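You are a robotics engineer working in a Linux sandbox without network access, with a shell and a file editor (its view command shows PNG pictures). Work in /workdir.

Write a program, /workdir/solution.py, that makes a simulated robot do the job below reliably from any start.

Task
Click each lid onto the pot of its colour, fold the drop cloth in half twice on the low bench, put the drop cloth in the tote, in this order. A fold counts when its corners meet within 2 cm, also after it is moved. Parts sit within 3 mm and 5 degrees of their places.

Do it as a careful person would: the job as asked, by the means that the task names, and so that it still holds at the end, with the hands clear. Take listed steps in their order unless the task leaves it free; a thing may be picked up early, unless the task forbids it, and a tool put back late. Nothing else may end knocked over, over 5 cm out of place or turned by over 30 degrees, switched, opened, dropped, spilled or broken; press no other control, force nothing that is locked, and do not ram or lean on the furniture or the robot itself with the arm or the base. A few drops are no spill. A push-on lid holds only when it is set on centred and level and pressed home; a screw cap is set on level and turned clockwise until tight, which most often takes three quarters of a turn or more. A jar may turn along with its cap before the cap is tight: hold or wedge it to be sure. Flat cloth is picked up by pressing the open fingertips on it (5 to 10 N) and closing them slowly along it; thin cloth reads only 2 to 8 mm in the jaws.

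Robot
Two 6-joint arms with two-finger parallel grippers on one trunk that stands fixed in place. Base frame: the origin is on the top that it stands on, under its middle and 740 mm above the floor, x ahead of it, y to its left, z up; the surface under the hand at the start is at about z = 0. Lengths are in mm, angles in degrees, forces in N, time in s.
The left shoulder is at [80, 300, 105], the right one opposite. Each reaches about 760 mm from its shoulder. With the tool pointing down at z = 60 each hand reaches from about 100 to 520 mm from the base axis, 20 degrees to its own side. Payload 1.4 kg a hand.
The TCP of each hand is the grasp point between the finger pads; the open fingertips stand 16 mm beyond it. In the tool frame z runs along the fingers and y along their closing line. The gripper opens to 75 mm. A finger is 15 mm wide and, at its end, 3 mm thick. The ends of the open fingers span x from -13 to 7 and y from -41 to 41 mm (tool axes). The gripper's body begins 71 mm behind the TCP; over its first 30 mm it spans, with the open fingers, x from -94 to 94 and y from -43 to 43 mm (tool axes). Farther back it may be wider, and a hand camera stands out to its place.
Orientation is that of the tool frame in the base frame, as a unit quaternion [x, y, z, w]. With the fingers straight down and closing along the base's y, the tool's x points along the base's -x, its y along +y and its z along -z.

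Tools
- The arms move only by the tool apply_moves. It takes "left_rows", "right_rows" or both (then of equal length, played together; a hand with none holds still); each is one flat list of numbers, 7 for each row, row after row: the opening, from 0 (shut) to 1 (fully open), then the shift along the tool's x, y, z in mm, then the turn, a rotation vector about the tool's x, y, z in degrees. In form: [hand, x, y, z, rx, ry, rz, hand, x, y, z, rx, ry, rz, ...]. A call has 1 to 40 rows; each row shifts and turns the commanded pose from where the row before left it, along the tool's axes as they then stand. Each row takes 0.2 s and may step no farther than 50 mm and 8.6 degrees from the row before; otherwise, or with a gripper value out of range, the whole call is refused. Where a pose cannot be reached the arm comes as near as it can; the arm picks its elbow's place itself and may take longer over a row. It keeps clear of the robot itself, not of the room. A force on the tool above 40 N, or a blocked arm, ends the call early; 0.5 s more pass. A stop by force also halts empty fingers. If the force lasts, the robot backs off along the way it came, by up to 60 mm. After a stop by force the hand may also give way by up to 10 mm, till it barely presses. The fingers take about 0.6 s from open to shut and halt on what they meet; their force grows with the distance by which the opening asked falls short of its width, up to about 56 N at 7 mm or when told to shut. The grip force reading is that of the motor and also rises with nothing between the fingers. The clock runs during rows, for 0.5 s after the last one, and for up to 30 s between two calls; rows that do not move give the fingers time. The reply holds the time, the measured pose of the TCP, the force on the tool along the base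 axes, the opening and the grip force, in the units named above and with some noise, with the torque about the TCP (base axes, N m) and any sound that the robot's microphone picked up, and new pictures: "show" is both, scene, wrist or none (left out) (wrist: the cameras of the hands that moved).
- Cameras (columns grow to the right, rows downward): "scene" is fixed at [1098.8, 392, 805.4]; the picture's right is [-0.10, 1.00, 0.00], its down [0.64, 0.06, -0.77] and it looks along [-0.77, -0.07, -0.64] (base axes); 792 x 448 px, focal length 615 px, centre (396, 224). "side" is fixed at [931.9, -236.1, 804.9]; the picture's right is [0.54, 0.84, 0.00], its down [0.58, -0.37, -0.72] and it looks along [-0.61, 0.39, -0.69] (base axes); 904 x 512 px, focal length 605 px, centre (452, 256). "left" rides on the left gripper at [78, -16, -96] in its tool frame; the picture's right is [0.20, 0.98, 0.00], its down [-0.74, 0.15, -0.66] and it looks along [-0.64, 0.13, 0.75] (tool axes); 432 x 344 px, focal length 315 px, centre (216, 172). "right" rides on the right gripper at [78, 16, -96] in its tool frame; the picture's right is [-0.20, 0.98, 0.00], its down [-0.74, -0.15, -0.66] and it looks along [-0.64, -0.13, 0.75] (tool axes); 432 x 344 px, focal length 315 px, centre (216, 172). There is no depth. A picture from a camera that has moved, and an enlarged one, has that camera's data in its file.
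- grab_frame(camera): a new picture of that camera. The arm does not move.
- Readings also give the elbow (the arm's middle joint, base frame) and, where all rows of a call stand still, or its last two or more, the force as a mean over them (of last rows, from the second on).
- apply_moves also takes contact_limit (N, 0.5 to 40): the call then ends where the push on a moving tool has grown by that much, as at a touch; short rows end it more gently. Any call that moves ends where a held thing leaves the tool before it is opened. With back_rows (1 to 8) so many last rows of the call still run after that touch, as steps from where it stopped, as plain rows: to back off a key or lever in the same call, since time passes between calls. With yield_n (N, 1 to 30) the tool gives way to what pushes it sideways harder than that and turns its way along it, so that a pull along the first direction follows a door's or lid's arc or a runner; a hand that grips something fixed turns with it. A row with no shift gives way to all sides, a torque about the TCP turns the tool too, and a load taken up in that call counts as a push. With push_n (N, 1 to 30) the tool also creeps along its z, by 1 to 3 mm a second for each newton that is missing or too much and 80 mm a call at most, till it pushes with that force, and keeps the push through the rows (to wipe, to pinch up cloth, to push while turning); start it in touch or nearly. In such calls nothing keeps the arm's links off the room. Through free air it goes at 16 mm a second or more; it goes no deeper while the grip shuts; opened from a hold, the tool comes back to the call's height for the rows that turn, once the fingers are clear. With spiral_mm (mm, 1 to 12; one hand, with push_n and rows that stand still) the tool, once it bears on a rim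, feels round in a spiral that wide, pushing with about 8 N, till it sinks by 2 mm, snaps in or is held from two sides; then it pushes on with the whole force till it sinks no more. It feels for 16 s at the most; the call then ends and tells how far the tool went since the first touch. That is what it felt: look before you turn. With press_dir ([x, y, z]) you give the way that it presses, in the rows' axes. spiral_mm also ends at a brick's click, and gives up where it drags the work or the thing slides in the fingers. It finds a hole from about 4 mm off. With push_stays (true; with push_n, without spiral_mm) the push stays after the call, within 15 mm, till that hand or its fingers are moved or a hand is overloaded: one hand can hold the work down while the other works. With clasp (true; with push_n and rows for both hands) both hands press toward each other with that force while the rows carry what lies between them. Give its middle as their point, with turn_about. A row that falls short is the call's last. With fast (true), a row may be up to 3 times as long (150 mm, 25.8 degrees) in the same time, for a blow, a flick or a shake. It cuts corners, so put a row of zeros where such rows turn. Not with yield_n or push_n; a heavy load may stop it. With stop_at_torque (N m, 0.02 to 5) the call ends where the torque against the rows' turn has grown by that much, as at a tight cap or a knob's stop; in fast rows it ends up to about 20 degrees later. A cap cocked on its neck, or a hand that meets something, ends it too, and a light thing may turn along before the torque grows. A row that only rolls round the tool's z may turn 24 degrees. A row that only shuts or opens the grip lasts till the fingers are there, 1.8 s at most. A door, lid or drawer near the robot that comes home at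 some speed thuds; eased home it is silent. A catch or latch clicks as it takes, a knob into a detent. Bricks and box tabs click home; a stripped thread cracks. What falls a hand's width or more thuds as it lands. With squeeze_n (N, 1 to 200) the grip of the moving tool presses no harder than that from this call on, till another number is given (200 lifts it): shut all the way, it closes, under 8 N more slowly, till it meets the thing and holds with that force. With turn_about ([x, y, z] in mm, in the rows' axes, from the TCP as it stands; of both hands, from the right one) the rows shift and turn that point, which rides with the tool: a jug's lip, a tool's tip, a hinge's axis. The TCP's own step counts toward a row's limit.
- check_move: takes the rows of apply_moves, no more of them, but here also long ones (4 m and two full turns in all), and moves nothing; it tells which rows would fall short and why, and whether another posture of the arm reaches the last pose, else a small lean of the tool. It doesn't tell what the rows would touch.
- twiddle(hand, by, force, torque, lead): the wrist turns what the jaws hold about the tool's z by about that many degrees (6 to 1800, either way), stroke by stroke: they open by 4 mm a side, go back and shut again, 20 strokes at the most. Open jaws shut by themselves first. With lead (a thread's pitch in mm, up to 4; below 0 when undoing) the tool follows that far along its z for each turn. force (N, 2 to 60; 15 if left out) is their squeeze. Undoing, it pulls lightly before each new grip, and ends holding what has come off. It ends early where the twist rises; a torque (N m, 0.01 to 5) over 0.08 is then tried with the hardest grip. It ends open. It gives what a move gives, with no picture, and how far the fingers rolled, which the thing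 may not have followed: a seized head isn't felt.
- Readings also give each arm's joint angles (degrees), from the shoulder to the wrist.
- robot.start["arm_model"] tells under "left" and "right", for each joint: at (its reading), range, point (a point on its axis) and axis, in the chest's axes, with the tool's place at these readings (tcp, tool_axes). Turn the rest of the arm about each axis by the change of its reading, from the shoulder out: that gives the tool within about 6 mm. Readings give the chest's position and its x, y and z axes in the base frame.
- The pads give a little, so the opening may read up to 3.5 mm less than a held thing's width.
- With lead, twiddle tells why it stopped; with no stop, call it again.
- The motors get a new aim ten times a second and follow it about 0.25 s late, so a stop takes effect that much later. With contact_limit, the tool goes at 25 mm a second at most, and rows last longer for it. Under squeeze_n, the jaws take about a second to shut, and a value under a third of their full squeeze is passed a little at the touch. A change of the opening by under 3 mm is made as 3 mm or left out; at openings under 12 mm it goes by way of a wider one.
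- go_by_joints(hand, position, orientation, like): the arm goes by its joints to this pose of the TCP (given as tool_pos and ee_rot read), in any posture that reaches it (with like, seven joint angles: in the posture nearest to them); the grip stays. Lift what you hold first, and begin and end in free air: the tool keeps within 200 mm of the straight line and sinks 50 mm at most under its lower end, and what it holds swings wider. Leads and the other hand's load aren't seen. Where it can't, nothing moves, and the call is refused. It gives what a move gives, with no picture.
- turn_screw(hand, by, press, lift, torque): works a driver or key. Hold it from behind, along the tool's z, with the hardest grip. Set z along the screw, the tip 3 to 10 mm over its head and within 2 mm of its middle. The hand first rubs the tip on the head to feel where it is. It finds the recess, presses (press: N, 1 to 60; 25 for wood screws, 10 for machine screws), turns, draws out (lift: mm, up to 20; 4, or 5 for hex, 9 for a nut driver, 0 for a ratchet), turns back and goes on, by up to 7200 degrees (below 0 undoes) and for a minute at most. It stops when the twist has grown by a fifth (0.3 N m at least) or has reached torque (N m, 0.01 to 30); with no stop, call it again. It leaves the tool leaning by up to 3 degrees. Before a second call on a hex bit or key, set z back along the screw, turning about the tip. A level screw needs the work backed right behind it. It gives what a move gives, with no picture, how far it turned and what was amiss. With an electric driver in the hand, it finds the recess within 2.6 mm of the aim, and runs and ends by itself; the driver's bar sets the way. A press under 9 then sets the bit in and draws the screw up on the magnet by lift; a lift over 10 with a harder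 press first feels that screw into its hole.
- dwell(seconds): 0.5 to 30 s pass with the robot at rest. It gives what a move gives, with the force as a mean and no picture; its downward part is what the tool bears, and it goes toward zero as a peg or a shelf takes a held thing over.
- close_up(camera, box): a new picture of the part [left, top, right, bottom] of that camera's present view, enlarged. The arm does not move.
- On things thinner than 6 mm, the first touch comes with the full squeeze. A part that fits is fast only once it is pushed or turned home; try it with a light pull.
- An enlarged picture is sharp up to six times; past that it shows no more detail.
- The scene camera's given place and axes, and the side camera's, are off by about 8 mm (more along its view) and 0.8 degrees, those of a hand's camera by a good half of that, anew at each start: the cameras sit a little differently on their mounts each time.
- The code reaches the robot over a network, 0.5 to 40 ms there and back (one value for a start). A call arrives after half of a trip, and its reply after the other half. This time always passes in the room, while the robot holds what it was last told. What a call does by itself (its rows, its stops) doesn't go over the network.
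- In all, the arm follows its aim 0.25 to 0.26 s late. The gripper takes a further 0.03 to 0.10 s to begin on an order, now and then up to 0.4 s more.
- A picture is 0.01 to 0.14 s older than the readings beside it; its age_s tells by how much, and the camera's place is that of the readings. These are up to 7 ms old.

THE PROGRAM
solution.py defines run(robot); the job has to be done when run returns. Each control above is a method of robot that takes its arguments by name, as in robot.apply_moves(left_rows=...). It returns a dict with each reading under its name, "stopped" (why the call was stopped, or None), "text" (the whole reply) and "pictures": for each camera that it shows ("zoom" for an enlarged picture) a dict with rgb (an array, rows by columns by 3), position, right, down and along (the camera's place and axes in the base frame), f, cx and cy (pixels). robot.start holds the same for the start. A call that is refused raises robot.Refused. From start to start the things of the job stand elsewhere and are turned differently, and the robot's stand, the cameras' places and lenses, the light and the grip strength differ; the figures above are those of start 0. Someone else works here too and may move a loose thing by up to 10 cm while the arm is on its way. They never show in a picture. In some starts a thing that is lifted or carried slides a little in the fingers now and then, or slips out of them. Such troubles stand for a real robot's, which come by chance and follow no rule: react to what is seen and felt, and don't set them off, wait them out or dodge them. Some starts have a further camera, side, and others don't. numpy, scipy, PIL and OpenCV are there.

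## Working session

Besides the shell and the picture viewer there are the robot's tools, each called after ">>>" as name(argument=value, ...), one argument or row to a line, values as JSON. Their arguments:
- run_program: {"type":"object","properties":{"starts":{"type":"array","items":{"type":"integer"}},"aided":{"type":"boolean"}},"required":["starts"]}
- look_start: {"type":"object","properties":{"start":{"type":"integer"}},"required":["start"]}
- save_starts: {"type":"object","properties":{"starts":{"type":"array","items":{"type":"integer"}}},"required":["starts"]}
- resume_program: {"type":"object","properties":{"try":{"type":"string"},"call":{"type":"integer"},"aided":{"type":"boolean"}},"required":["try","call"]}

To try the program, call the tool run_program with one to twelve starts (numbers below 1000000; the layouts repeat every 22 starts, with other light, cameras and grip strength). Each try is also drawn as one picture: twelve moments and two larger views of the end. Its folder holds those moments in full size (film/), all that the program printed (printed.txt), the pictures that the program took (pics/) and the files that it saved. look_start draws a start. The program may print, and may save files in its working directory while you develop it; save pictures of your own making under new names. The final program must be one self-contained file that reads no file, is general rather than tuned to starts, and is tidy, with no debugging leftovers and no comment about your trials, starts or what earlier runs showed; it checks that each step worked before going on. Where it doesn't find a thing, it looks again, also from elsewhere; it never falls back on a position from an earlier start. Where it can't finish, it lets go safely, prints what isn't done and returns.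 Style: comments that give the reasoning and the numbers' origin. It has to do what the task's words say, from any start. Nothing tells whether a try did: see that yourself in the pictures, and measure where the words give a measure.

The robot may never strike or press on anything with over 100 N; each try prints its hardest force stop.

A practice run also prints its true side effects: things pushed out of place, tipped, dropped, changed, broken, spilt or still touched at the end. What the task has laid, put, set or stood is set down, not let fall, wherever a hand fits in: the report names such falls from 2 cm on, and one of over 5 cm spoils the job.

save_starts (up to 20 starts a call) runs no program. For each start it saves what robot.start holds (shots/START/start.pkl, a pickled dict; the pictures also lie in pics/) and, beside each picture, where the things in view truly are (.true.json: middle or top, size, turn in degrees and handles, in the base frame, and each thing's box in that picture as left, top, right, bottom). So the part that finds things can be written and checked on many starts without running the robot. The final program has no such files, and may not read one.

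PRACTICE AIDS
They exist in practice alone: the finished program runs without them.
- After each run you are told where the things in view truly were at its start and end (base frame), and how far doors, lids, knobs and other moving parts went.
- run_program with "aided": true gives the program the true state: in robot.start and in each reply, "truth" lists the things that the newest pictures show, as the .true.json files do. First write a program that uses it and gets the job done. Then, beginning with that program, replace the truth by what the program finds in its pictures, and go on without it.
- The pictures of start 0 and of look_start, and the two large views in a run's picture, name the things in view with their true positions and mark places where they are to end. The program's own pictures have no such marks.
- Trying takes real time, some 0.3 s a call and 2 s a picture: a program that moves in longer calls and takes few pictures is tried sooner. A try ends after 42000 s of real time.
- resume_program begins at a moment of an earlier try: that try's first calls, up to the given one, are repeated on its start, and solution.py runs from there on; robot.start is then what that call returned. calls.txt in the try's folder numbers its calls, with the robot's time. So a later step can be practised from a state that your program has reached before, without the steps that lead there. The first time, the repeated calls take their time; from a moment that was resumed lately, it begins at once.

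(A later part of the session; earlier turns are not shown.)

```bash
cd /workdir; cat src/a_core.py src/b_motion.py
```

```text
import itertools
from contextlib import suppress
from functools import cached_property

import cv2
import numpy as np
from scipy.ndimage import binary_fill_holes, map_coordinates, maximum_filter1d
from scipy.spatial.transform import Rotation

# ----------------------------------------------------------------------------
# Geometry (mm and radians; base frame, the bench top is z = 0)
# ----------------------------------------------------------------------------

DEG = np.pi / 180
UP = np.array([0.0, 0.0, 1.0])
DOWN = np.diag([-1.0, 1.0, -1.0])  # tool axes: fingers down, closing along y


class Trouble(Exception):
    """A step has not worked; the text says why."""


def unit(v):
    v = np.asarray(v, float)
    return v / np.maximum(np.linalg.norm(v, axis=-1, keepdims=True), 1e-9)


def norm(v):
    return np.linalg.norm(v, axis=-1)


def turn(axis, angle):
    """Rotation matrices about coordinate axis 0, 1 or 2."""
    angle = np.asarray(angle, float)
    i, j = (axis + 1) % 3, (axis + 2) % 3
    m = np.zeros(angle.shape + (3, 3))
    m[..., axis, axis] = 1
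    m[..., i, i] = m[..., j, j] = np.cos(angle)
    m[..., j, i] = np.sin(angle)
    m[..., i, j] = -np.sin(angle)
    return m


def from_rotvec(v):
    return Rotation.from_rotvec(v).as_matrix()


def to_rotvec(m):
    return Rotation.from_matrix(m).as_rotvec()


def heading(v):
    v = np.asarray(v, float)
    return np.arctan2(v[..., 1], v[..., 0])


def along(angle):
    """Level unit vectors with these headings."""
    angle = np.asarray(angle, float)
    return np.stack([np.cos(angle), np.sin(angle), 0 * angle], -1)


def wrap(angle):
    return (angle + np.pi) % (2 * np.pi) - np.pi


def at_height(p, z):
    p = np.asarray(p, float)
    return np.stack([p[..., 0], p[..., 1], z + 0 * p[..., 0]], -1)


def tool_axes(yaw, lean=0.0, swing=0.0):
    """The hand turned by yaw about the vertical, its tips leant ahead about the
    closing line and swung sideways."""
    return turn(2, yaw) @ turn(1, -np.asarray(lean, float)) @ turn(0, swing) @ DOWN


def grid(*axes):
    return [a.ravel() for a in np.meshgrid(*axes, indexing="ij")]


def box_corners(centre, half):
    signs = np.array(list(itertools.product((-1, 1), repeat=3)))
    return np.asarray(centre, float) + signs * half


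class Unknown:
    """Numbers for the pictures to settle: what is expected, and how far off they may be."""

    def __init__(self, give, expected=0.0):
        self.give = np.array(give, float)
        self.expected = np.zeros(len(give)) + expected
        self.value = self.expected.copy()


class View:
    """A picture with its pinhole camera; axes has the rows right, down, along."""

    def __init__(self, picture):
        self.rgb = picture["rgb"]
        self.size = np.array(self.rgb.shape[1::-1])
        self.f = picture["f"]
        self.centre = np.array([picture["cx"], picture["cy"]]) - 0.5
        u, _, v = np.linalg.svd([picture["right"], picture["down"], picture["along"]])
        self.told = np.array(picture["position"], float), u @ v
        self.place, self.axes = self.told

    def pixel(self, points):
        q = (np.asarray(points, float) - self.place) @ self.axes.T
        return self.centre + self.f * q[..., :2] / np.maximum(q[..., 2:], 1.0)

    def ray(self, pixels):
        xy = (np.asarray(pixels, float) - self.centre) / self.f
        return unit(np.concatenate([xy, np.ones_like(xy[..., :1])], -1) @ self.axes)

    def on_level(self, pixels, z):
        d = self.ray(pixels)
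        return self.place + d * ((z - self.place[2]) / np.minimum(d[..., 2], -1e-3))[..., None]

    def shows(self, points, border=2):
        u = self.pixel(points)
        return np.all((u > border) & (u < self.size - 1 - border), -1)

    def sample(self, image, points):
        """The image's values at these places in the room, 0 outside the picture."""
        u = self.pixel(points)
        return map_coordinates(image, [u[..., 1], u[..., 0]], order=1)

    def mm_per_pixel(self, point):
        return norm(point - self.place) / self.f


# ----------------------------------------------------------------------------
# One arm: kinematics, the error of its readings, its bulk
# ----------------------------------------------------------------------------

# Link sizes from robot.start["arm_model"]. The six angles are base yaw, shoulder,
# elbow, wrist pitch, wrist swing and roll, all 0 with the upper arm upright and
# the fingers down.
SHOULDER_OUT, UPPER_ARM, FOREARM, WRIST_DROP = 20.0, 264.0, np.array([245.0, 0, 60]), 74.0
WRIST_TO_TCP = np.array([44.0, 0, 166.3])
TIP = np.array([3.0, 0, 16])  # middle of the fingers' ends, tool axes
JAW = 75.0
# Joint springs in N mm per radian, from motor torque over lag when pressing.
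STIFFNESS = np.array([80.0, 80, 80, 10, 10, 10]) * 1000
BACKLASH = 0.25 * DEG  # of the base joint, behind its encoder
USUAL_POSTURE = np.array([0, 22, -10, -12, 0, 0]) * DEG


class Arm:
    def __init__(self, name, reply):
        self.name = name
        self.side = 1 if name == "left" else -1
        yaw = sorted([148 * self.side, -173 * self.side])
        # The elbow is kept 19 degrees short of straight, where the arm is singular.
        self.low = np.array([yaw[0], -88, -57, -178, -88, -118]) * DEG
        self.high = np.array([yaw[1], 118, 85, -2, 88, 118]) * DEG
        # Found by the survey: joint offsets (6), their slopes over the angle (6), the shift (3)
        # and turn (3) of the camera on its mount, and the TCP's error in the usual posture (3).
        # That error is small however large the offsets are, so they shift the base against it.
        self.errors = Unknown(np.repeat([3 * DEG, 0.7 * DEG, 5, 0.5 * DEG, 5], [6, 6, 3, 3, 3]))
        self.lever = np.zeros((3, 6))
        self.lever = self.jacobian(USUAL_POSTURE, self.forward(USUAL_POSTURE)[0])
        self.blur = 6.0  # how far the fingers may be from where its camera expects them
        self.local = np.zeros(6)  # what the latest close look adds to the error model
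        self.slack = 0.0
        self.read(reply)
        self.aim = self.reading.copy()  # what the motors are told
        self.lead = np.zeros(6)  # the part of the aim that only overcomes friction
        self.grip = min(self.opening / JAW, 1.0)
        self.wish = DOWN  # the tool's axes while it carries cloth, as far as the joints allow
        self.hold = None  # how it holds the cloth
        self.dropped = self.base  # where it last let go of the cloth

    @property
    def drift(self):
        return self.errors.value[18:] - self.lever @ self.errors.value[:6]

    @property
    def base(self):
        return self.drift + [60, 300 * self.side, 105]

    def read(self, reply):
        place = reply[self.name + "_tool_pos"] + self.drift
        axes = Rotation.from_quat(reply[self.name + "_ee_rot"]).as_matrix()
        self.reading = self.inverse(place, axes, clip=True)
        self.opening = reply[self.name + "_opening"]
        self.squeeze = reply[self.name + "_gripper_force"]

    def chain(self, q):
        """Points on the six joints and the TCP, the joints' axes, and the tool's axes."""
        q = np.asarray(q, float)
        r1 = turn(2, q[..., 0])
        r2 = r1 @ turn(1, q[..., 1])
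        r3 = r2 @ turn(1, q[..., 2])
        r4 = r3 @ turn(1, q[..., 3])
        r5 = r4 @ turn(0, q[..., 4])
        tool = r5 @ turn(2, q[..., 5]) @ DOWN
        base = self.base
        shoulder = base + SHOULDER_OUT * r1[..., 0]
        elbow = shoulder + UPPER_ARM * r2[..., 2]
        pitch = elbow + r3 @ FOREARM
        wrist = pitch - WRIST_DROP * r4[..., 2]
        points = [base + 0 * wrist, shoulder, elbow, pitch, wrist, wrist,
                  wrist + tool @ WRIST_TO_TCP]
        axes = [r1[..., 2], r1[..., 1], r1[..., 1], r1[..., 1], r4[..., 0], r5[..., 2]]
        return np.stack(points, -2), np.stack(axes, -2), tool

    def forward(self, q):
        points, _, tool = self.chain(q)
        return points[..., 6, :], tool

    def inverse(self, place, tool, clip=False):
        """Joint angles, elbow up, for TCP poses; NaN where the arm is too short."""
        wrist = place - tool @ WRIST_TO_TCP - self.base
        yaw = heading(wrist)
        m = turn(2, -yaw) @ tool @ DOWN
        pitch = np.arctan2(m[..., 0, 2], m[..., 2, 2])
        out = norm(wrist[..., :2]) - SHOULDER_OUT + WRIST_DROP * np.sin(pitch)
        up = wrist[..., 2] + WRIST_DROP * np.cos(pitch)
        fore = norm(FOREARM)
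        cos = (out ** 2 + up ** 2 - UPPER_ARM ** 2 - fore ** 2) / (2 * UPPER_ARM * fore)
        bend = np.arccos(np.clip(cos, -1, 1))
        if not clip:
            bend = np.where(np.abs(cos) > 1, np.nan, bend)
        shoulder = np.arctan2(out, up) - np.arctan2(fore * np.sin(bend),
                                                    UPPER_ARM + fore * np.cos(bend))
        elbow = bend - np.arctan2(FOREARM[0], FOREARM[2])
        return np.stack([yaw, shoulder, elbow, pitch - shoulder - elbow,
                         np.arcsin(np.clip(-m[..., 1, 2], -1, 1)),
                         np.arctan2(m[..., 1, 0], m[..., 1, 1])], -1)

    def for_tip(self, tip, tool):
        return self.inverse(tip - tool @ TIP, tool)

    def true_angles(self, reading):
        offset, slope = self.errors.value[:12].reshape(2, 6)
        return reading + offset + slope * (reading - USUAL_POSTURE)

    def read_angles(self, q):
        offset, slope = self.errors.value[:12].reshape(2, 6)
        return (q - self.local - offset + slope * USUAL_POSTURE) / (1 + slope)

    @property
    def q(self):
        """Where the links truly are."""
        return self.true_angles(self.reading) + self.local - [self.slack, 0, 0, 0, 0, 0]

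    @property
    def pose(self):
        return self.forward(self.q)

    @property
    def tip(self):
        place, tool = self.pose
        return place + tool @ TIP

    def ends(self, margin):
        """The lowest and the highest true angles that leave the joints this margin."""
        return self.true_angles(self.low + margin), self.true_angles(self.high - margin)

    def room_in_joints(self, q):
        """The least angle to a joint's end; negative where q is out of reach."""
        reading = self.read_angles(q)
        room = np.minimum(reading - self.low, self.high - reading).min(-1)
        return np.where(np.isnan(room), -1.0, room)

    def friction(self, q):
        """How far each joint trails a slow aim. Measured by moving to and fro: the
        shoulder's share grows with the arm's reach, as its load does."""
        reach = norm((self.chain(q)[0][..., 3, :] - self.base)[..., :2])
        trail = np.zeros(np.shape(q)) + [0.2, 0, 0.8, 0.8, 0.9, 0.8]
        trail[..., 1] = np.clip(reach / 500 + 0.3, 0.5, 1.4)
        return trail * DEG

    def jacobian(self, q, point):
        points, axes, _ = self.chain(q)
        return np.cross(axes, point - points[:6]).T

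    def hand_bulk(self, opening):
        """Spheres (x, y, z, radius; tool axes) that fill fingers, body and camera."""
        spheres = [(78, -16 * self.side, -100, 17), (40, -8 * self.side, -110, 10),
                   (-44, 0, -105, 34), (-44, 0, -150, 34)]
        for sign in (-1, 1):
            # A finger is a wedge: (z, its two edges in x, its thickness).
            for z, back, front, thick in ((14.5, 0, 5, 3), (6, -6, 5, 5), (-4, -13, 4, 7),
                                          (-18, -23, 2, 11), (-35, -36, -2, 18),
                                          (-55, -62, -8, 26)):
                for x in (back, front):
                    spheres.append((x, sign * (opening + thick) / 2, z, thick / 2))
            spheres += [(x, sign * y, -80, 13) for x in (-80, -45, -10)
                        for y in (20, max(40, opening / 2 + 22))]
        return np.array(spheres, float)

    def bulk(self, q, opening=None):
        """Centres and radii of spheres that fill the arm; the links' come first."""
        points, axes, tool = self.chain(q)
        shoulder, elbow, pitch, wrist = (points[..., i, :] for i in (1, 2, 3, 4))
        links = [shoulder + (elbow - shoulder) * t for t in (0, 0.25, 0.5, 0.75, 1)]
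        links += [elbow + (pitch - elbow) * t for t in (0.25, 0.5, 0.75, 1)]
        links += [wrist, wrist + 50 * axes[..., 4, :]]
        hand = self.hand_bulk(self.grip * JAW if opening is None else opening)
        placed = points[..., 6:, :] + hand[:, :3] @ np.swapaxes(tool, -1, -2)
        radii = np.r_[50, 40, 40, 42, 52, 45, 42, 42, 48, 36, 36, hand[:, 3]]
        return np.concatenate([np.stack(links, -2), placed], -2), radii


LINK_SPHERES = 11
# The spheres of Arm.bulk in convex groups: links, the hand's body, then the two fingers.
ARM_PARTS = [np.r_[0:5], np.r_[4:9], np.r_[8:11], np.r_[9:11, 13:15, 27:33, 45:51],
             np.r_[11:13], np.r_[15:27], np.r_[33:45]]



# ----------------------------------------------------------------------------
# Moving the arms
# ----------------------------------------------------------------------------

ROW_SHIFT, ROW_TURN = 49.0, 8.4 * DEG  # just under what apply_moves allows


def joint_line(q0, q1):
    steps = int(np.abs(q1 - q0).max() / (1.5 * DEG)) + 2
    return np.linspace(q0, q1, steps)


def pose_line(pose0, pose1, steps=None):
    """Places and tool axes on the straight way between two poses."""
    (p0, r0), (p1, r1) = pose0, pose1
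    rotvec = to_rotvec(r0.T @ r1)
    steps = steps or int(max(norm(p1 - p0) / 5, norm(rotvec) / (1.5 * DEG))) + 2
    t = np.linspace(0, 1, steps)[:, None]
    return p0 + (p1 - p0) * t, r0 @ from_rotvec(rotvec * t)


def box_distance(points, centre, yaw, half):
    local = np.abs((points - centre) @ turn(2, yaw)) - half
    return norm(np.maximum(local, 0)) + np.minimum(local.max(-1), 0)


def post_distance(points, centre, radius, top):
    """Distance to an upright cylinder that stands on the bench."""
    out = norm(points[..., :2] - centre[:2]) - radius
    up = points[..., 2] - top
    return np.hypot(np.maximum(out, 0), np.maximum(up, 0)) + np.minimum(np.maximum(out, up), 0)


class Mover:
    """Plays paths of true joint angles, and knows what the arms may run into."""

    def __init__(self, robot):
        self.robot = robot
        self.reply = robot.start
        self.left, self.right = Arm("left", robot.start), Arm("right", robot.start)
        self.arms = (self.left, self.right)
        self.things = []  # each has a method distance(points)
        self.sounds = ""
        self.stop = None  # why the last move was cut short

    def other(self, arm):
        return self.right if arm is self.left else self.left

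    # -- clearance ------------------------------------------------------------

    def clearance(self, arm, q, opening=None, ignore=(), touch=0.0):
        """The arm's least gap to the things, the bench and the robot's fixed parts. The
        fingertips' gap to the bench counts as wider by touch."""
        q = np.nan_to_num(q)
        centres, radii = arm.bulk(q, opening)
        gap = centres[..., 2] + touch * (radii < 6)
        for thing in self.things:
            if thing not in ignore:
                gap = np.minimum(gap, thing.distance(centres))
        # The trunk is a post on a foot. A higher bench with bottles stands behind it. The
        # radii include the 25 mm or so by which check_move keeps off the robot's own parts.
        origin = np.zeros(3)
        gap = np.minimum(gap, post_distance(centres, origin, 85, 115))
        gap = np.minimum(gap, post_distance(centres, origin, 50, 1500))
        gap = np.minimum(gap, centres[..., 0] + 140)
        gap = np.minimum(gap, post_distance(centres, self.other(arm).base, 75, 170))
        own = post_distance(centres[..., LINK_SPHERES:, :], arm.base, 78, 170)
        upper = norm(centres[..., LINK_SPHERES:, None, :] - centres[..., None, 1:4, :])
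        own = np.minimum(own, upper.min(-1) - 62)
        # The two spheres at the shoulder never leave the arm's own foot.
        return np.minimum((gap - radii)[..., 2:].min(-1), (own - radii[LINK_SPHERES:]).min(-1))

    def gap_between(self, arm, q, q_other=None):
        """The least gap between this arm at q and the other one."""
        other = self.other(arm)
        a, ra = arm.bulk(np.nan_to_num(q))
        b, rb = other.bulk(other.q if q_other is None else np.nan_to_num(q_other))
        keep = (ra > 8) | (ra < 2)  # the fingers' middles add nothing here
        d = norm(a[..., keep, None, :] - b[..., None, keep, :]) - ra[keep, None] - rb[keep]
        return d.min((-1, -2)) - 30  # the robot refuses to bring its arms nearer

    def is_free(self, arm, q, gap=15.0, **options):
        q = np.asarray(q)
        free = np.atleast_1d(arm.room_in_joints(q) > 2.5 * DEG)
        q = np.atleast_2d(q)
        if free.any():
            free[free] = self.clearance(arm, q[free], **options) > gap
        if free.any():
            free[free] = self.gap_between(arm, q[free]) > 15
        return free

    # -- playing rows ---------------------------------------------------------

    def send(self, aims, grips=None, **options):
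        """Takes each arm's aims, one a row. False if the robot stopped on the way."""
        count = len(next(iter(aims.values())))
        poses = {arm: arm.forward(np.vstack([arm.aim, aims[arm]])) for arm in aims}
        rows = {arm: [] for arm in aims}
        stride = 3 if options.get("fast") else 1
        for k in range(count):
            steps = {arm: (p[k + 1] - p[k], to_rotvec(r[k].T @ r[k + 1]))
                     for arm, (p, r) in poses.items()}
            parts = int(max(max(norm(shift) / ROW_SHIFT, norm(rotvec) / ROW_TURN)
                            for shift, rotvec in steps.values()) / stride) + 1
            for arm, (shift, rotvec) in steps.items():
                if grips and arm in grips:
                    arm.grip = float(np.clip(grips[arm][k], 0, 1))
                for i in range(parts):
                    axes = poses[arm][1][k] @ from_rotvec(rotvec * i / parts)
                    rows[arm].append([arm.grip, *(shift @ axes / parts), *(rotvec / parts / DEG)])
        for first in range(0, len(next(iter(rows.values()))), 40):
            try:
                self.take(self.robot.apply_moves(**options, **{
                    arm.name + "_rows": np.round(rows[arm][first:first + 40], 4).ravel().tolist()
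                    for arm in rows}))
                short = "out of reach" in self.reply["text"]
                self.stop = self.reply["stopped"] or ("out of reach" if short else None)
            except self.robot.Refused as refusal:
                self.stop = str(refusal)
                note('refused', refusal)
            if self.stop:
                for arm in aims:
                    self.reset_aim(arm)
                return False
        for arm in aims:
            arm.aim = np.array(aims[arm][-1])
        return True

    def reset_aim(self, arm):
        """After a stop the robot's own aim is unknown. Going to where the hand is sets it."""
        try:
            self.take(self.robot.go_by_joints(
                hand=arm.name, position=self.reply[arm.name + "_tool_pos"],
                orientation=self.reply[arm.name + "_ee_rot"]))
        except self.robot.Refused:
            pass
        arm.aim, arm.lead = arm.reading.copy(), np.zeros(6)

    def take(self, reply):
        self.reply = reply
        self.sounds += " ".join(line for line in reply["text"].split("\n") if "heard" in line)
        for arm in self.arms:
            arm.read(reply)

    def follow(self, paths, speed=180.0, rest=0, ease=(2, 3)):
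        """Plays paths of true joint angles (of equal length) together, at this speed of
        the TCP in mm/s, easing in and out over so many rows. Each joint's aim leads by its
        friction."""
        cost = 0
        for arm, path in paths.items():
            if arm.room_in_joints(path).min() < min(arm.room_in_joints(arm.q), 0) - 0.5 * DEG:
                raise Trouble(f"the {arm.name} arm cannot reach")
            place, tool = arm.forward(path)
            angle = norm(to_rotvec(np.swapaxes(tool[:-1], 1, 2) @ tool[1:]))
            angle = np.maximum(angle, np.abs(np.diff(path, axis=0)).max(1) / 1.5)
            cost = np.maximum(cost, np.maximum(norm(np.diff(place, axis=0)) / (0.2 * speed),
                                               angle / (DEG * np.clip(speed / 25, 3, 7.5))))
        cost = np.r_[0, np.cumsum(cost + 1e-9)]
        rows = np.arange(1, int(cost[-1] + sum(ease) / 2) + 1)
        pace = np.minimum(1, np.minimum(rows / ease[0], rows[::-1] / ease[1]))
        marks = np.cumsum(pace) / pace.sum() * cost[-1]
        aims = {}
        for arm, path in paths.items():
            wanted = arm.read_angles(np.stack([np.interp(marks, cost, j) for j in path.T], 1))
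            trail = arm.friction(wanted)
            trail[:, 0] += BACKLASH
            now = arm.reading - [arm.slack, 0, 0, 0, 0, 0]
            # What friction does not explain of the present lag is sag; it holds nearby.
            sag = np.clip(arm.aim - arm.reading - arm.lead, -1.5 * DEG, 1.5 * DEG)
            leads = []
            for step, most in zip(np.diff(np.vstack([now, wanted]), axis=0), trail):
                # The lead builds up over the first half degree of a joint's travel.
                arm.lead = np.clip(arm.lead + 4 * step, -most, most)
                arm.slack = np.clip(arm.slack + 4 * step[0], -BACKLASH, BACKLASH)
                leads.append(arm.lead)
            fade = np.exp(-norm(wanted - now) / (40 * DEG))[:, None]
            aims[arm] = np.clip(wanted + leads + sag * fade, arm.low, arm.high)
            aims[arm] = np.vstack([aims[arm]] + [aims[arm][-1]] * rest)
        return self.send(aims)

    def wait(self, arm, rows=2):
        return self.send({arm: [arm.aim] * rows})

    def set_jaws(self, openings, rows=1):
        """Brings the jaws of these arms to these widths in so many rows."""
        grips = {arm: np.linspace(arm.grip, width / JAW, rows + 1)[1:]
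                 for arm, width in openings.items()}
        return self.send({arm: [arm.aim] * rows for arm in openings}, grips)

    def straight(self, arm, place, tool=None, speed=120.0, rest=0):
        pose = arm.pose
        line = pose_line(pose, (place, pose[1] if tool is None else tool))
        return self.follow({arm: arm.inverse(*line)}, speed, rest)

    def nudge(self, arm, shift):
        """A small, exact shift of the fingertips by the three big joints. A joint that turns
        back must first wind its spring through the friction; that is done in parts, so that
        it does not overshoot."""
        step = np.linalg.solve(arm.jacobian(arm.q, arm.tip)[:, :3], shift)
        step[np.abs(step) < 0.04 * DEG] = 0
        way, most = np.sign(step), arm.friction(arm.q)[:3] + [BACKLASH, 0, 0]
        wound = way * arm.lead[:3] / most
        lead = np.where(way == 0, arm.lead[:3], way * most * np.clip(wound + 0.25, 0.25, 1))
        start, before = arm.aim, arm.reading
        aim = start + np.r_[0.9 * step + lead - arm.lead[:3], 0, 0, 0]
        played = self.send({arm: [start + (aim - start) * t for t in (0.5, 0.85, 1, 1)]})
        moved = (arm.reading - before)[:3]
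        slack = np.clip(arm.slack + moved[0], -BACKLASH, BACKLASH)
        moved[0] -= slack - arm.slack
        arm.slack = slack
        arm.lead[:3] = np.where(way * moved > 0.05 * DEG, way * most,
                                np.clip(lead + 0.9 * step, -most, most))
        return played

    def settle(self, arm, tip, tolerance=1.5, tries=4):
        for _ in range(tries):
            error = tip - arm.tip
            pushing = norm(self.reply[arm.name + "_force"]) > 12
            if norm(error) < tolerance or pushing or not self.nudge(arm, error):
                break

    def bear(self, arm, force, rest_aim, rows=3):
        """Winds the joints' springs so that the fingertips push with just this force. A
        plain shift of the soft arm into the work would also drag it sideways."""
        aim = rest_aim + arm.jacobian(arm.q, arm.tip).T @ force / STIFFNESS
        return self.send({arm: np.linspace(arm.aim, aim, rows + 1)[1:]})

    # -- free travel ----------------------------------------------------------

    def route(self, arm, goal):
        """A clear path to the goal: the straight one in the joints, or over postures
        with the hand raised and drawn in."""
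        start = arm.q

        def wide_enough(gaps, way):
            """25 mm, or near an end of the way as much as is there."""
            ends = np.minimum(gaps[0] + 0.1 * way, max(gaps[-1], 4) + 0.1 * (way[-1] - way))
            return np.all(gaps > np.minimum(25, ends - 4))

        def raised(q, shoulder, elbow):
            pitch = min(-8 * DEG, q[1:4].sum() - (shoulder + elbow) * DEG)
            return np.r_[q[0], shoulder * DEG, elbow * DEG, pitch, 0.5 * q[4], q[5]]

        def lifted(q, by):
            return q - np.array([0, by, by, -by / 2, 0, 0]) * DEG

        options = [[]]
        for by in (6, 12, 20):
            options += [[lifted((start + goal) / 2, by)], [lifted(start, by), lifted(goal, by)]]
        for posture in ((0, -15), (-20, 0), (-35, 15)):
            high = [raised(start, *posture), raised(goal, *posture)]
            options += [high, [lifted(start, 8), *high, lifted(goal, 8)]]
        for vias in options:
            stops = [start, *(np.clip(via, *arm.ends(6 * DEG)) for via in vias), goal]
            path = np.vstack([joint_line(a, b) for a, b in zip(stops, stops[1:])])
            way = np.r_[0, np.cumsum(norm(np.diff(arm.forward(path)[0], axis=0)))]
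            if (wide_enough(self.clearance(arm, path), way)
                    and wide_enough(self.gap_between(arm, path), way)):
                return path
        return None

    def travel(self, arm, goal, speed=240.0, rest=0):
        for _ in range(2):
            path = self.route(arm, goal)
            if path is None:
                raise Trouble(f"no clear way for the {arm.name} arm")
            if self.follow({arm: path}, speed, rest):
                return
        raise Trouble(f"the {arm.name} arm was stopped: {self.stop}")
```

```bash
cd /workdir; cat src/f_hands.py src/g_chart.py
```

```text
# ----------------------------------------------------------------------------
# Handling cloth: where the fingertips go matters, the hand's attitude less
# ----------------------------------------------------------------------------

def posture(arm, tip, wish, seed, rounds=4):
    """Joint angles near the seed that bring the fingertips there, with the tool's axes as
    near to the wish as the joints' ranges let them be."""
    q = seed.copy()
    low, high = arm.ends(9 * DEG)
    high[2] = 45 * DEG  # bent further, the elbow brings the hand too near the arm's foot
    for _ in range(rounds):
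        points, axes, tool = arm.chain(q)
        at = points[6] + tool @ TIP
        excess = np.clip(q, low, high) - q
        # Weights in mm per radian: attitude, joint ends, size of the step.
        slopes = np.vstack([np.cross(axes, at - points[:6]).T, 8 * axes.T,
                            np.diag(40.0 * (excess != 0)), 6 * np.eye(6)])
        misfit = np.r_[tip - at, 8 * to_rotvec(wish @ tool.T), 40 * excess, np.zeros(6)]
        step = np.linalg.lstsq(slopes, misfit, rcond=None)[0]
        q += step / max(1, np.abs(step).max() / (4 * DEG))
    return q


def through(stops, count):
    """So many points on each leg of the way through these stops."""
    return np.vstack([np.linspace(a, b, count + 1)[1:] for a, b in zip(stops, stops[1:])])


def blend(start, end, shares):
    """Tool axes so far on the way from start to end."""
    return start @ from_rotvec(to_rotvec(start.swapaxes(-1, -2) @ end) * np.clip(shares, 0, 1)[:, None])


def yaw_of(tool):
    """The yaw of tool_axes."""
    return heading(tool[..., 1]) - np.pi / 2


def shortfall(value, wanted, least):
    """A cost that grows as a value falls below what is wanted; endless below the least."""
    return np.where(value < least, np.inf, np.maximum(wanted - value, 0))


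class Layer:
    """Cloth that lies anywhere on the bench up to this height."""

    def __init__(self, height):
        self.height = height

    def distance(self, points):
        return points[..., 2] - self.height


class Drape:
    """Cloth that hangs from a hand."""

    def __init__(self, tip):
        self.tip = tip

    def distance(self, points):
        return post_distance(points, self.tip, 45, self.tip[2] - 20)


class Hands(LidFitter):
    # -- planning -------------------------------------------------------------

    def from_front(self, points):
        """How far these places lie from the bench's front edge, 230 mm beyond the board's middle."""
        return self.board_pose[0][0] + 230 - points[..., 0]

    def room(self, points):
        """How far these places lie from all that stands on the bench, and from its front edge."""
        # The board is 310 by 170 mm. What stands on it keeps 15 mm from its edge.
        middle, yaw = self.board_pose
        above, points = points[..., 2] > 25, at_height(points, 0)
        gaps = [box_distance(points, middle, yaw, [155, 85, 999]) + 15 * above,
                self.from_front(points), points[..., 0] + 60, norm(points) - 60]
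        gaps += [box_distance(points, at_height(arm.base, 0), 0, [45, 105, 999])
                 for arm in self.arms]
        gaps += [norm(points - at_height(lid.place, 0)) - Lid.RADIUS for lid in self.lids.values()]
        if self.tote:
            gaps.append(box_distance(points, self.tote.place, heading(self.tote.axes[:, 0]),
                                     np.r_[Tote.HALF, 999]))
        return np.min(gaps, 0)

    def room_for_fingers(self, places, tools, opening):
        return np.minimum(*(self.room(places + side * (opening / 2 + 4) * tools[..., 1])
                            for side in (-1, 1)))

    @staticmethod
    def bulge(arm, tools, way, opening):
        """How far the hand stands out beyond its fingertips in this direction."""
        spheres = arm.hand_bulk(opening)
        return ((unit(way)[..., None, :] @ tools)[..., 0, :] @ (spheres[:, :3] - TIP).T
                + spheres[:, 3]).max(-1)

    def strain_aloft(self, arm, tips):
        """The cost of holding the fingertips at these places (N, 3) in the air."""
        leans = np.arange(0, 121, 12)
        tools = tool_axes(heading(tips - arm.base)[:, None] + 0 * leans, leans * DEG)
        q = arm.for_tip(tips[:, None], tools)
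        cost = shortfall(arm.room_in_joints(q) / DEG, 20, 8) / 2 + leans / 60
        q = q[np.arange(len(q)), cost.argmin(1)]
        return (cost.min(1) + shortfall(self.clearance(arm, q, 0), 45, 15) / 10
                + shortfall(norm((tips - arm.base)[:, :2]), 270, 205) / 20)

    def strain_at_bench(self, arm, places, yaws, spread=30, both_ways=False, opening=50,
                        fence=None, alone=False):
        """For each place the cost and the tool axes of the easiest way to touch it, facing
        within so many degrees of its yaw (or, both ways, of the opposite one). A fence is the
        way from there to where the other hand will be."""
        places, yaws = np.atleast_2d(places), np.atleast_1d(yaws)
        single = len(places) == 1
        off, back, lean = grid(np.arange(-spread, spread + 1, 5 if single else 15),
                               np.arange(1 + both_ways), np.arange(-20, 41, 5 if single else 10))
        tools = tool_axes(yaws[:, None] + (off + 180 * back) * DEG, lean * DEG + 0 * yaws[:, None])
        q = np.array([arm.for_tip(places[:, None] + up * UP, tools) for up in (0, 45)])
        cost = shortfall(arm.room_in_joints(q).min(0) / DEG, 14, 4)
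        cost += np.abs(lean - 8) / 8 + np.abs(off) / 5 + 4 * back
        cost += shortfall(self.room_for_fingers(places[:, None], tools, opening), 25, 10) / 3
        if fence is not None:
            fence = np.atleast_2d(fence)[:, None]
            cost += shortfall(norm(fence) / 2 - self.bulge(arm, tools, fence, opening), 32, 20) / 2
        rows, best = np.arange(len(places))[:, None], np.argsort(cost)[:, :150 if single else 5]
        q, cost = q[:, rows, best], cost[rows, best]
        cost += shortfall(self.clearance(arm, q[0], opening, touch=30), 25, 4) / 3
        if single and not alone:
            cost += shortfall(self.gap_between(arm, q).min(0), 35, 8) / 3
        return cost.min(1), tools[rows[:, 0], best[rows[:, 0], cost.argmin(1)]]

    def plan_touch(self, arm, place, yaw, **options):
        cost, tools = self.strain_at_bench(arm, place, yaw, **options)
        if np.isinf(cost[0]):
            raise Trouble(f"the cloth lies out of the {arm.name} hand's reach")
        return tools[0]

    # -- moving ---------------------------------------------------------------

    def tip_path(self, arm, tips, wish=None):
        """A joint path along these fingertip places. The attitude goes over to a new wish,
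        and as the hand rises to fingers that point outward, which reach highest."""
        # The wrist cannot hold the hand up right in front of its own foot.
        out = (tips - arm.base) * [1, 1, 0]
        tips = tips + unit(out) * np.maximum(np.minimum(215, 120 + tips[:, 2] / 2) - norm(out), 0)[:, None]
        old, arm.wish = arm.wish, arm.wish if wish is None else wish
        lows = pose_line((UP, old), (UP, arm.wish), len(tips) + 1)[1][1:]
        # Rolled so, the jaws lie flat in the plane of the hanging cloth.
        roll = -70 * DEG * np.sin(arm.hold.yaw) if arm.hold else 0.0
        highs = tool_axes(heading(tips - arm.base), 70 * DEG + 0 * tips[:, 2]) @ turn(2, roll)
        axes = blend(lows, highs, (tips[:, 2] - 130) / 380)
        path = [arm.q]
        for tip, wanted in zip(tips, blend(arm.pose[1], axes, np.arange(1, len(tips) + 1) / 20)):
            path.append(posture(arm, tip, wanted, path[-1]))
        place, tool = arm.forward(np.array(path[1:]))
        if norm(place + tool @ TIP - tips).max() > 40:
            raise Trouble(f"the {arm.name} arm cannot reach")

    def carry(self, ways, wishes=None, speed=150.0, rest=0, ease=(2, 3)):
        """Moves these arms' fingertips together through their stops."""
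        paths = {arm: self.tip_path(arm, through([arm.tip, *stops], max(4, 48 // len(stops))),
                                    (wishes or {}).get(arm)) for arm, stops in ways.items()}
        arm = next(iter(paths))
        note('carry', {a.name: ways[a][-1] for a in ways}, 'gap', self.gap_between(arm, paths[arm], paths.get(self.other(arm))).min(), 'clear', [int(self.clearance(a, paths[a], touch=60).min()) for a in paths])
        if not self.follow(paths, speed, rest, ease):
            raise Trouble(f"the cloth was not carried through: {self.stop}")

    def among(self, cloth, move):
        """Makes a free move that also keeps off the cloth."""
        things, self.things = self.things, self.things + cloth
        try:
            return move()
        finally:
            self.things = things

    def look_at(self, arm, target, yaw, cloth, distance=270):
        """A picture of a place from about that far, as steep as can be, facing about this way;
        None if the camera cannot get there."""
        off, lean, far = grid(np.arange(-90, 91, 15), np.arange(-25, 46, 10),
                              np.arange(220, 461, 40))
        tools, mount = tool_axes(yaw + off * DEG, lean * DEG), self.mounts[arm]
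        sight = tools @ (mount.ray(mount.size * [0.5, 0.28]) @ mount.tool)
        q = arm.inverse(target - far[:, None] * sight - tools @ mount.mount[0], tools)
        cost = np.abs(off) / 12 + np.abs(far - distance) / 30 + 12 * (1 + sight[:, 2])
        cost += shortfall(arm.room_in_joints(q) / DEG, 12, 4)

        def go():
            free = np.flatnonzero(self.is_free(arm, q, 20))
            for k in free[np.argsort(cost[free])][:8]:
                path = self.route(arm, q[k])
                if path is not None and self.follow({arm: path}, 260):
                    return self.hand_shot(arm)
            return None

        return self.among(cloth, go)

    def squeeze_on(self, arm, place, tool, force=7.0):
        """From just above: presses the open fingertips on the cloth and shuts them slowly."""
        self.straight(arm, place + 7 * UP - tool @ TIP, tool, speed=50, rest=1)
        self.settle(arm, place + 6 * UP, 3, 3)
        self.dip(arm, arm.tip[2] - place[2])
        rest = arm.aim
        self.bear(arm, -force * UP, rest)
        note('pressed', arm.tip - place, self.reply[arm.name + '_force'], 'level', np.arcsin(arm.pose[1][2, 1]) / DEG)
        # The press reads 14 N at most. More means that a finger stands on something.
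        if self.reply[arm.name + "_force"][2] > 18:
            self.bear(arm, 0 * UP, rest, 2)
            return False
        # Under squeeze_n the jaws shut slowly, and then keep squeezing as the cloth gives.
        # Rows that stand quite still would each wait for the fingers.
        stir = np.outer(np.arange(8) % 2, np.eye(6)[5]) * 0.3 * DEG
        if not self.send({arm: arm.aim + stir}, {arm: np.zeros(8)}, squeeze_n=50):
            self.bear(arm, -force * UP, rest)
            self.send({arm: [arm.aim] * 2}, squeeze_n=50)
        self.bear(arm, 0 * UP, rest, 2)
        arm.wish = tool
        note('shut', arm.tip - place, arm.opening, arm.squeeze)
        return arm.opening >= 0.6  # empty jaws read 0, a single layer about 1.5 mm


# ----------------------------------------------------------------------------
# Seeing the cloth on the bench
# ----------------------------------------------------------------------------

HEM = 9.0  # a dark stitch line runs this far inside each edge


class Corner:
    """A corner of the cloth's outline; inward is the heading of its bisector."""

    def __init__(self, place, inward):
        self.place, self.inward = at_height(place, 1.0), inward
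        self.angle = 90 * DEG
        self.straight = 0.0  # the share of the worse edge that lies on a line
        self.hems = np.zeros(2)  # how dark the stitch lines are, right and left

    def edge(self, side):
        """The way along the right (-1) or left (1) edge, and the way out over it."""
        way = self.inward + side * self.angle / 2
        return along(way), along(way + side * np.pi / 2)

    @property
    def square(self):
        return abs(self.angle - 90 * DEG) < 14 * DEG and self.straight > 0.6

    @property
    def flat(self):
        """Only a true corner that lies about flat shows the stitch line along both edges."""
        return self.hems.min() > 0.013 and 55 < self.angle / DEG < 117 and self.straight > 0.25

    @property
    def likely(self):
        """Worth a closer look; from afar the stitches are faint."""
        return self.flat or self.square and (self.hems.min() > 0.005 or self.hems.max() > 0.02)

    def __repr__(self):
        return 'Corner(%s in %.0f angle %.0f straight %.2f hems %s)' % (self.place[:2], self.inward / DEG, self.angle / DEG, self.straight, self.hems * 100)


class Chart:
    """A square of the bench as seen from above, drawn from one picture."""

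    def __init__(self, shot, centre, half, room, step=1.0, z=1.0):
        self.shot, self.step = shot, step
        count = len(np.arange(-half, half + 1, step))
        self.places = square_round(centre, half, step, z).reshape(count, count, 3)
        # Things up to the pots' and the tote's height may stand in the line of sight.
        way = shot.place - self.places
        self.seen = shot.sees(self.places)
        for up in (0, 30, 62):
            self.seen &= room(self.places + way * up / way[..., 2:]) > 4
        blur = max(0.6, 0.5 * step / shot.mm_per_pixel(centre))
        rgb = cv2.GaussianBlur(shot.rgb.astype(np.float32), (0, 0), blur)
        red, self.light, blue = (np.log(shot.sample(rgb[..., c], self.places) + 6) for c in range(3))
        # Cloth that faces up is about 0.25 paler than the wood. The weight of red is the one
        # at which the warm sun and its shadows cancel.
        self.pale = blue - 0.75 * red
        self.pale -= self.level_of_wood()
        self.cloth = np.clip((self.pale - 0.05) / 0.12, 0, 1) * self.seen

    def level_of_wood(self):
        """A plane through the commonest low values; sheen and lens shade tilt it."""
        if self.seen.sum() < 200:
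            return 0.0
        offsets = (self.places - self.places.mean((0, 1)))[..., :2] / 100
        terms = np.dstack([offsets, np.ones(self.seen.shape)])
        level = np.percentile(self.pale[self.seen], 30)
        for _ in range(5):
            wood = self.seen & (np.abs(self.pale - level) < 0.08)
            a = terms[wood]
            level = terms @ np.linalg.solve(a.T @ a + np.diag([0.03, 0.03, 1e-6]) * (len(a) + 1),
                                            a.T @ self.pale[wood])
        return level

    def at(self, image, points):
        index = (np.asarray(points) - self.places[0, 0]) / self.step
        return map_coordinates(image, [index[..., 0], index[..., 1]], float, order=1)

    def corner_fits(self, places, headings, length=40):
        """How well right angles at these places, facing these ways, part cloth from wood."""
        fits = []
        for way in headings:
            sides = []
            for side in (-1, 1):
                ahead, out = Corner(UP, way).edge(side)
                inner = np.arange(7, length, 4)[:, None] * ahead - 3.5 * out
                outer = np.arange(-9, length, 4)[:, None] * ahead + 4 * out
                inside, outside = (self.at(self.cloth, places[:, None] + strip).mean(1)
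                                   for strip in (inner, outer))
                unseen = 1 - self.at(self.seen, places[:, None] + outer).mean(1)
                sides.append(inside - outside - 0.6 * unseen)
            fits.append(np.minimum(*sides))
        return np.array(fits)

    def stack(self, expected, reach):
        """The outline's corner where several layers lie on each other, or None."""
        places = square_round(expected.place, reach, 1.5, 1.0)
        headings = expected.inward + np.arange(-21, 22, 3) * DEG
        fits = self.corner_fits(places, headings, 56)
        way, k = np.nonzero(fits > fits.max() - 0.06)
        corner = Corner(places[k].mean(0), headings[way].mean())
        note('stack', fits.max(), corner, 'expected', expected.place)
        return corner if fits.max() > 0.45 else None

    def corners(self, near, reach, inward, spread):
        """The corners within reach of a place that face about this way, the best first."""
        rim = cv2.morphologyEx((self.cloth > 0.5).astype(np.uint8), cv2.MORPH_GRADIENT,
                               np.ones((5, 5), np.uint8)) > 0
        rim &= self.seen & (norm((self.places - near)[..., :2]) < reach)
        every = max(1, round(2 / self.step))
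        places = self.places[::every, ::every][rim[::every, ::every]]
        headings = inward + np.arange(-spread, spread + DEG, 8 * DEG)
        fits = self.corner_fits(places, headings)
        found = []
        while fits.size and fits.max() > 0.45 and len(found) < 4:
            way, k = np.unravel_index(fits.argmax(), fits.shape)
            found.append(self.refine(Corner(places[k], headings[way])))
            fits[:, norm(places - places[k]) < 22] = 0
        return sorted(found, key=lambda c: (c.flat, c.square), reverse=True)

    def refine(self, corner):
        """Lays the corner's two edges on the steepest steps from cloth to wood."""
        lengths = np.arange(5, 46, 1.5)
        for reach in (6, 3):
            steps = np.arange(-reach - 2, reach + 2.1, 0.5)
            lines, shares = [], []
            for side in (-1, 1):
                ahead, out = corner.edge(side)
                points = corner.place + lengths[:, None, None] * ahead + steps[:, None] * out
                pale = self.at(self.pale, points)
                drop = pale[:, :-6] - pale[:, 6:]
                found = steps[3:-3][drop.argmax(1)]
                seen = self.at(self.seen, points).min(1) > 0.9
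                sharp = seen & (drop.max(1) > 0.06)
                weights, line = sharp.astype(float), np.zeros(2)
                terms = np.c_[np.ones(len(lengths)), lengths / 25]
                for _ in range(4):
                    weighted = terms.T * weights
                    line = np.linalg.solve(weighted @ terms + 0.02 * np.eye(2), weighted @ found)
                    weights = sharp / (1 + (found - terms @ line) ** 2)
                shares.append((weights > 0.35).sum() / max(seen.sum(), 14))
                lines.append((corner.place + line[0] * out, unit(ahead + line[1] / 25 * out)))
            (a, right), (b, left) = lines
            shift = np.linalg.solve(np.c_[right[:2], -left[:2]], (b - a)[:2])[0]
            corner.place, corner.inward = a + shift * right, heading(right + left)
            corner.angle, corner.straight = np.arccos(right @ left), min(shares)
        corner.hems = np.array([self.stitches(corner, side) for side in (-1, 1)])
        return corner

    def stitches(self, corner, side):
        """How much darker than its two sides the best wavy line just inside an edge is."""
        ahead, out = corner.edge(side)
        points = (corner.place + np.arange(13, 47, 1.5)[:, None, None] * ahead
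                  - (HEM + np.arange(-5, 6.1, 0.5))[:, None] * out)
        apart = max(2.0, 2.2 * self.shot.mm_per_pixel(corner.place)) * out
        middle, *sides = (self.at(self.light, points + k * apart) for k in (0, -1, 1))
        seen = self.at(self.seen, points).min(1) > 0.9
        # Clipped, so that a short, dark crease does not pass for a line.
        sums = np.zeros(points.shape[1])
        for darkness in np.clip(np.minimum(*sides) - middle, -0.02, 0.03)[seen]:
            sums = darkness + maximum_filter1d(sums, 3)
        return sums.max() / max(seen.sum(), 12)

    def top_corner(self, corner, reach=45):
        """Where layers lie on each other at this corner: the place of the top one's corner, or
        None. Its stitch lines make the innermost dark angle."""
        apart = max(2.0, 2.2 * self.shot.mm_per_pixel(corner.place))
        apexes = square_round(corner.place + HEM * np.sqrt(2) * along(corner.inward), reach, 1.0, 1.0)
        headings = corner.inward + np.arange(-18, 19, 3) * DEG
        fits = []
        for way in headings:
            sides = []
            for side in (-1, 1):
                ahead, out = Corner(corner.place, way).edge(side)
                middle, *flanks = (self.at(self.light, self.places + k * apart * out) for k in (0, -1, 1))
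                darkness = (np.minimum(*flanks) - middle) * self.seen
                line = apexes[:, None] + np.arange(2, 34, 2.0)[:, None] * ahead
                sides.append(np.percentile(self.at(darkness, line), 30, axis=1))
            fits.append(np.minimum(*sides))
        fits = np.array(fits)
        way, k = np.nonzero(fits > max(0.012, 0.4 * fits.max()))
        if not len(k):
            return None
        inner = apexes[k] @ along(corner.inward)
        best = np.where(inner > inner.max() - 4, fits[way, k], 0).argmax()
        note('top', fits.max() * 100, fits[way[best], k[best]] * 100, (headings[way[best]] - corner.inward) / DEG)
        return apexes[k[best]] - HEM * np.sqrt(2) * along(headings[way[best]])

    def disc(self, radius):
        return cv2.getStructuringElement(cv2.MORPH_ELLIPSE, (2 * round(radius / self.step) + 1,) * 2)

    def silhouette(self):
        """Where crumpled cloth hides the wood, and where that can be told. Its shaded sides
        are not pale, but sharp edges enclose them. The wood's grain runs along y."""
        smooth = cv2.GaussianBlur(self.pale, (0, 0), 1.5 / self.step)
        slope_x, slope_y = np.gradient(smooth, self.step)
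        slope = np.hypot(0.5 * slope_x, slope_y)
        sure = cv2.erode(self.seen.astype(np.uint8), self.disc(5)) > 0
        grain = np.median(slope[sure]) if sure.any() else 0
        mask = sure & ((slope > max(0.012, 5 * grain)) | (smooth > 0.13))
        mask = cv2.morphologyEx(mask.astype(np.uint8), cv2.MORPH_CLOSE, self.disc(6))
        mask = cv2.erode(binary_fill_holes(mask).astype(np.uint8), self.disc(2))
        return cv2.morphologyEx(mask, cv2.MORPH_OPEN, self.disc(4)), sure


def cloth_places(charts):
    """The largest patch that most of these charts show as cloth. What stands high above the
    bench falls on other places in each view, and is voted out."""
    masks, sure = np.array([chart.silhouette() for chart in charts]).swapaxes(0, 1)
    cloth = (masks & sure).sum(0) > 0.6 * sure.sum(0)
    labels = cv2.connectedComponents(cv2.dilate(cloth.astype(np.uint8), charts[0].disc(8)))[1]
    largest = np.bincount(labels[cloth], minlength=1).argmax()
    return charts[0].places[cloth & (labels == largest)]
```

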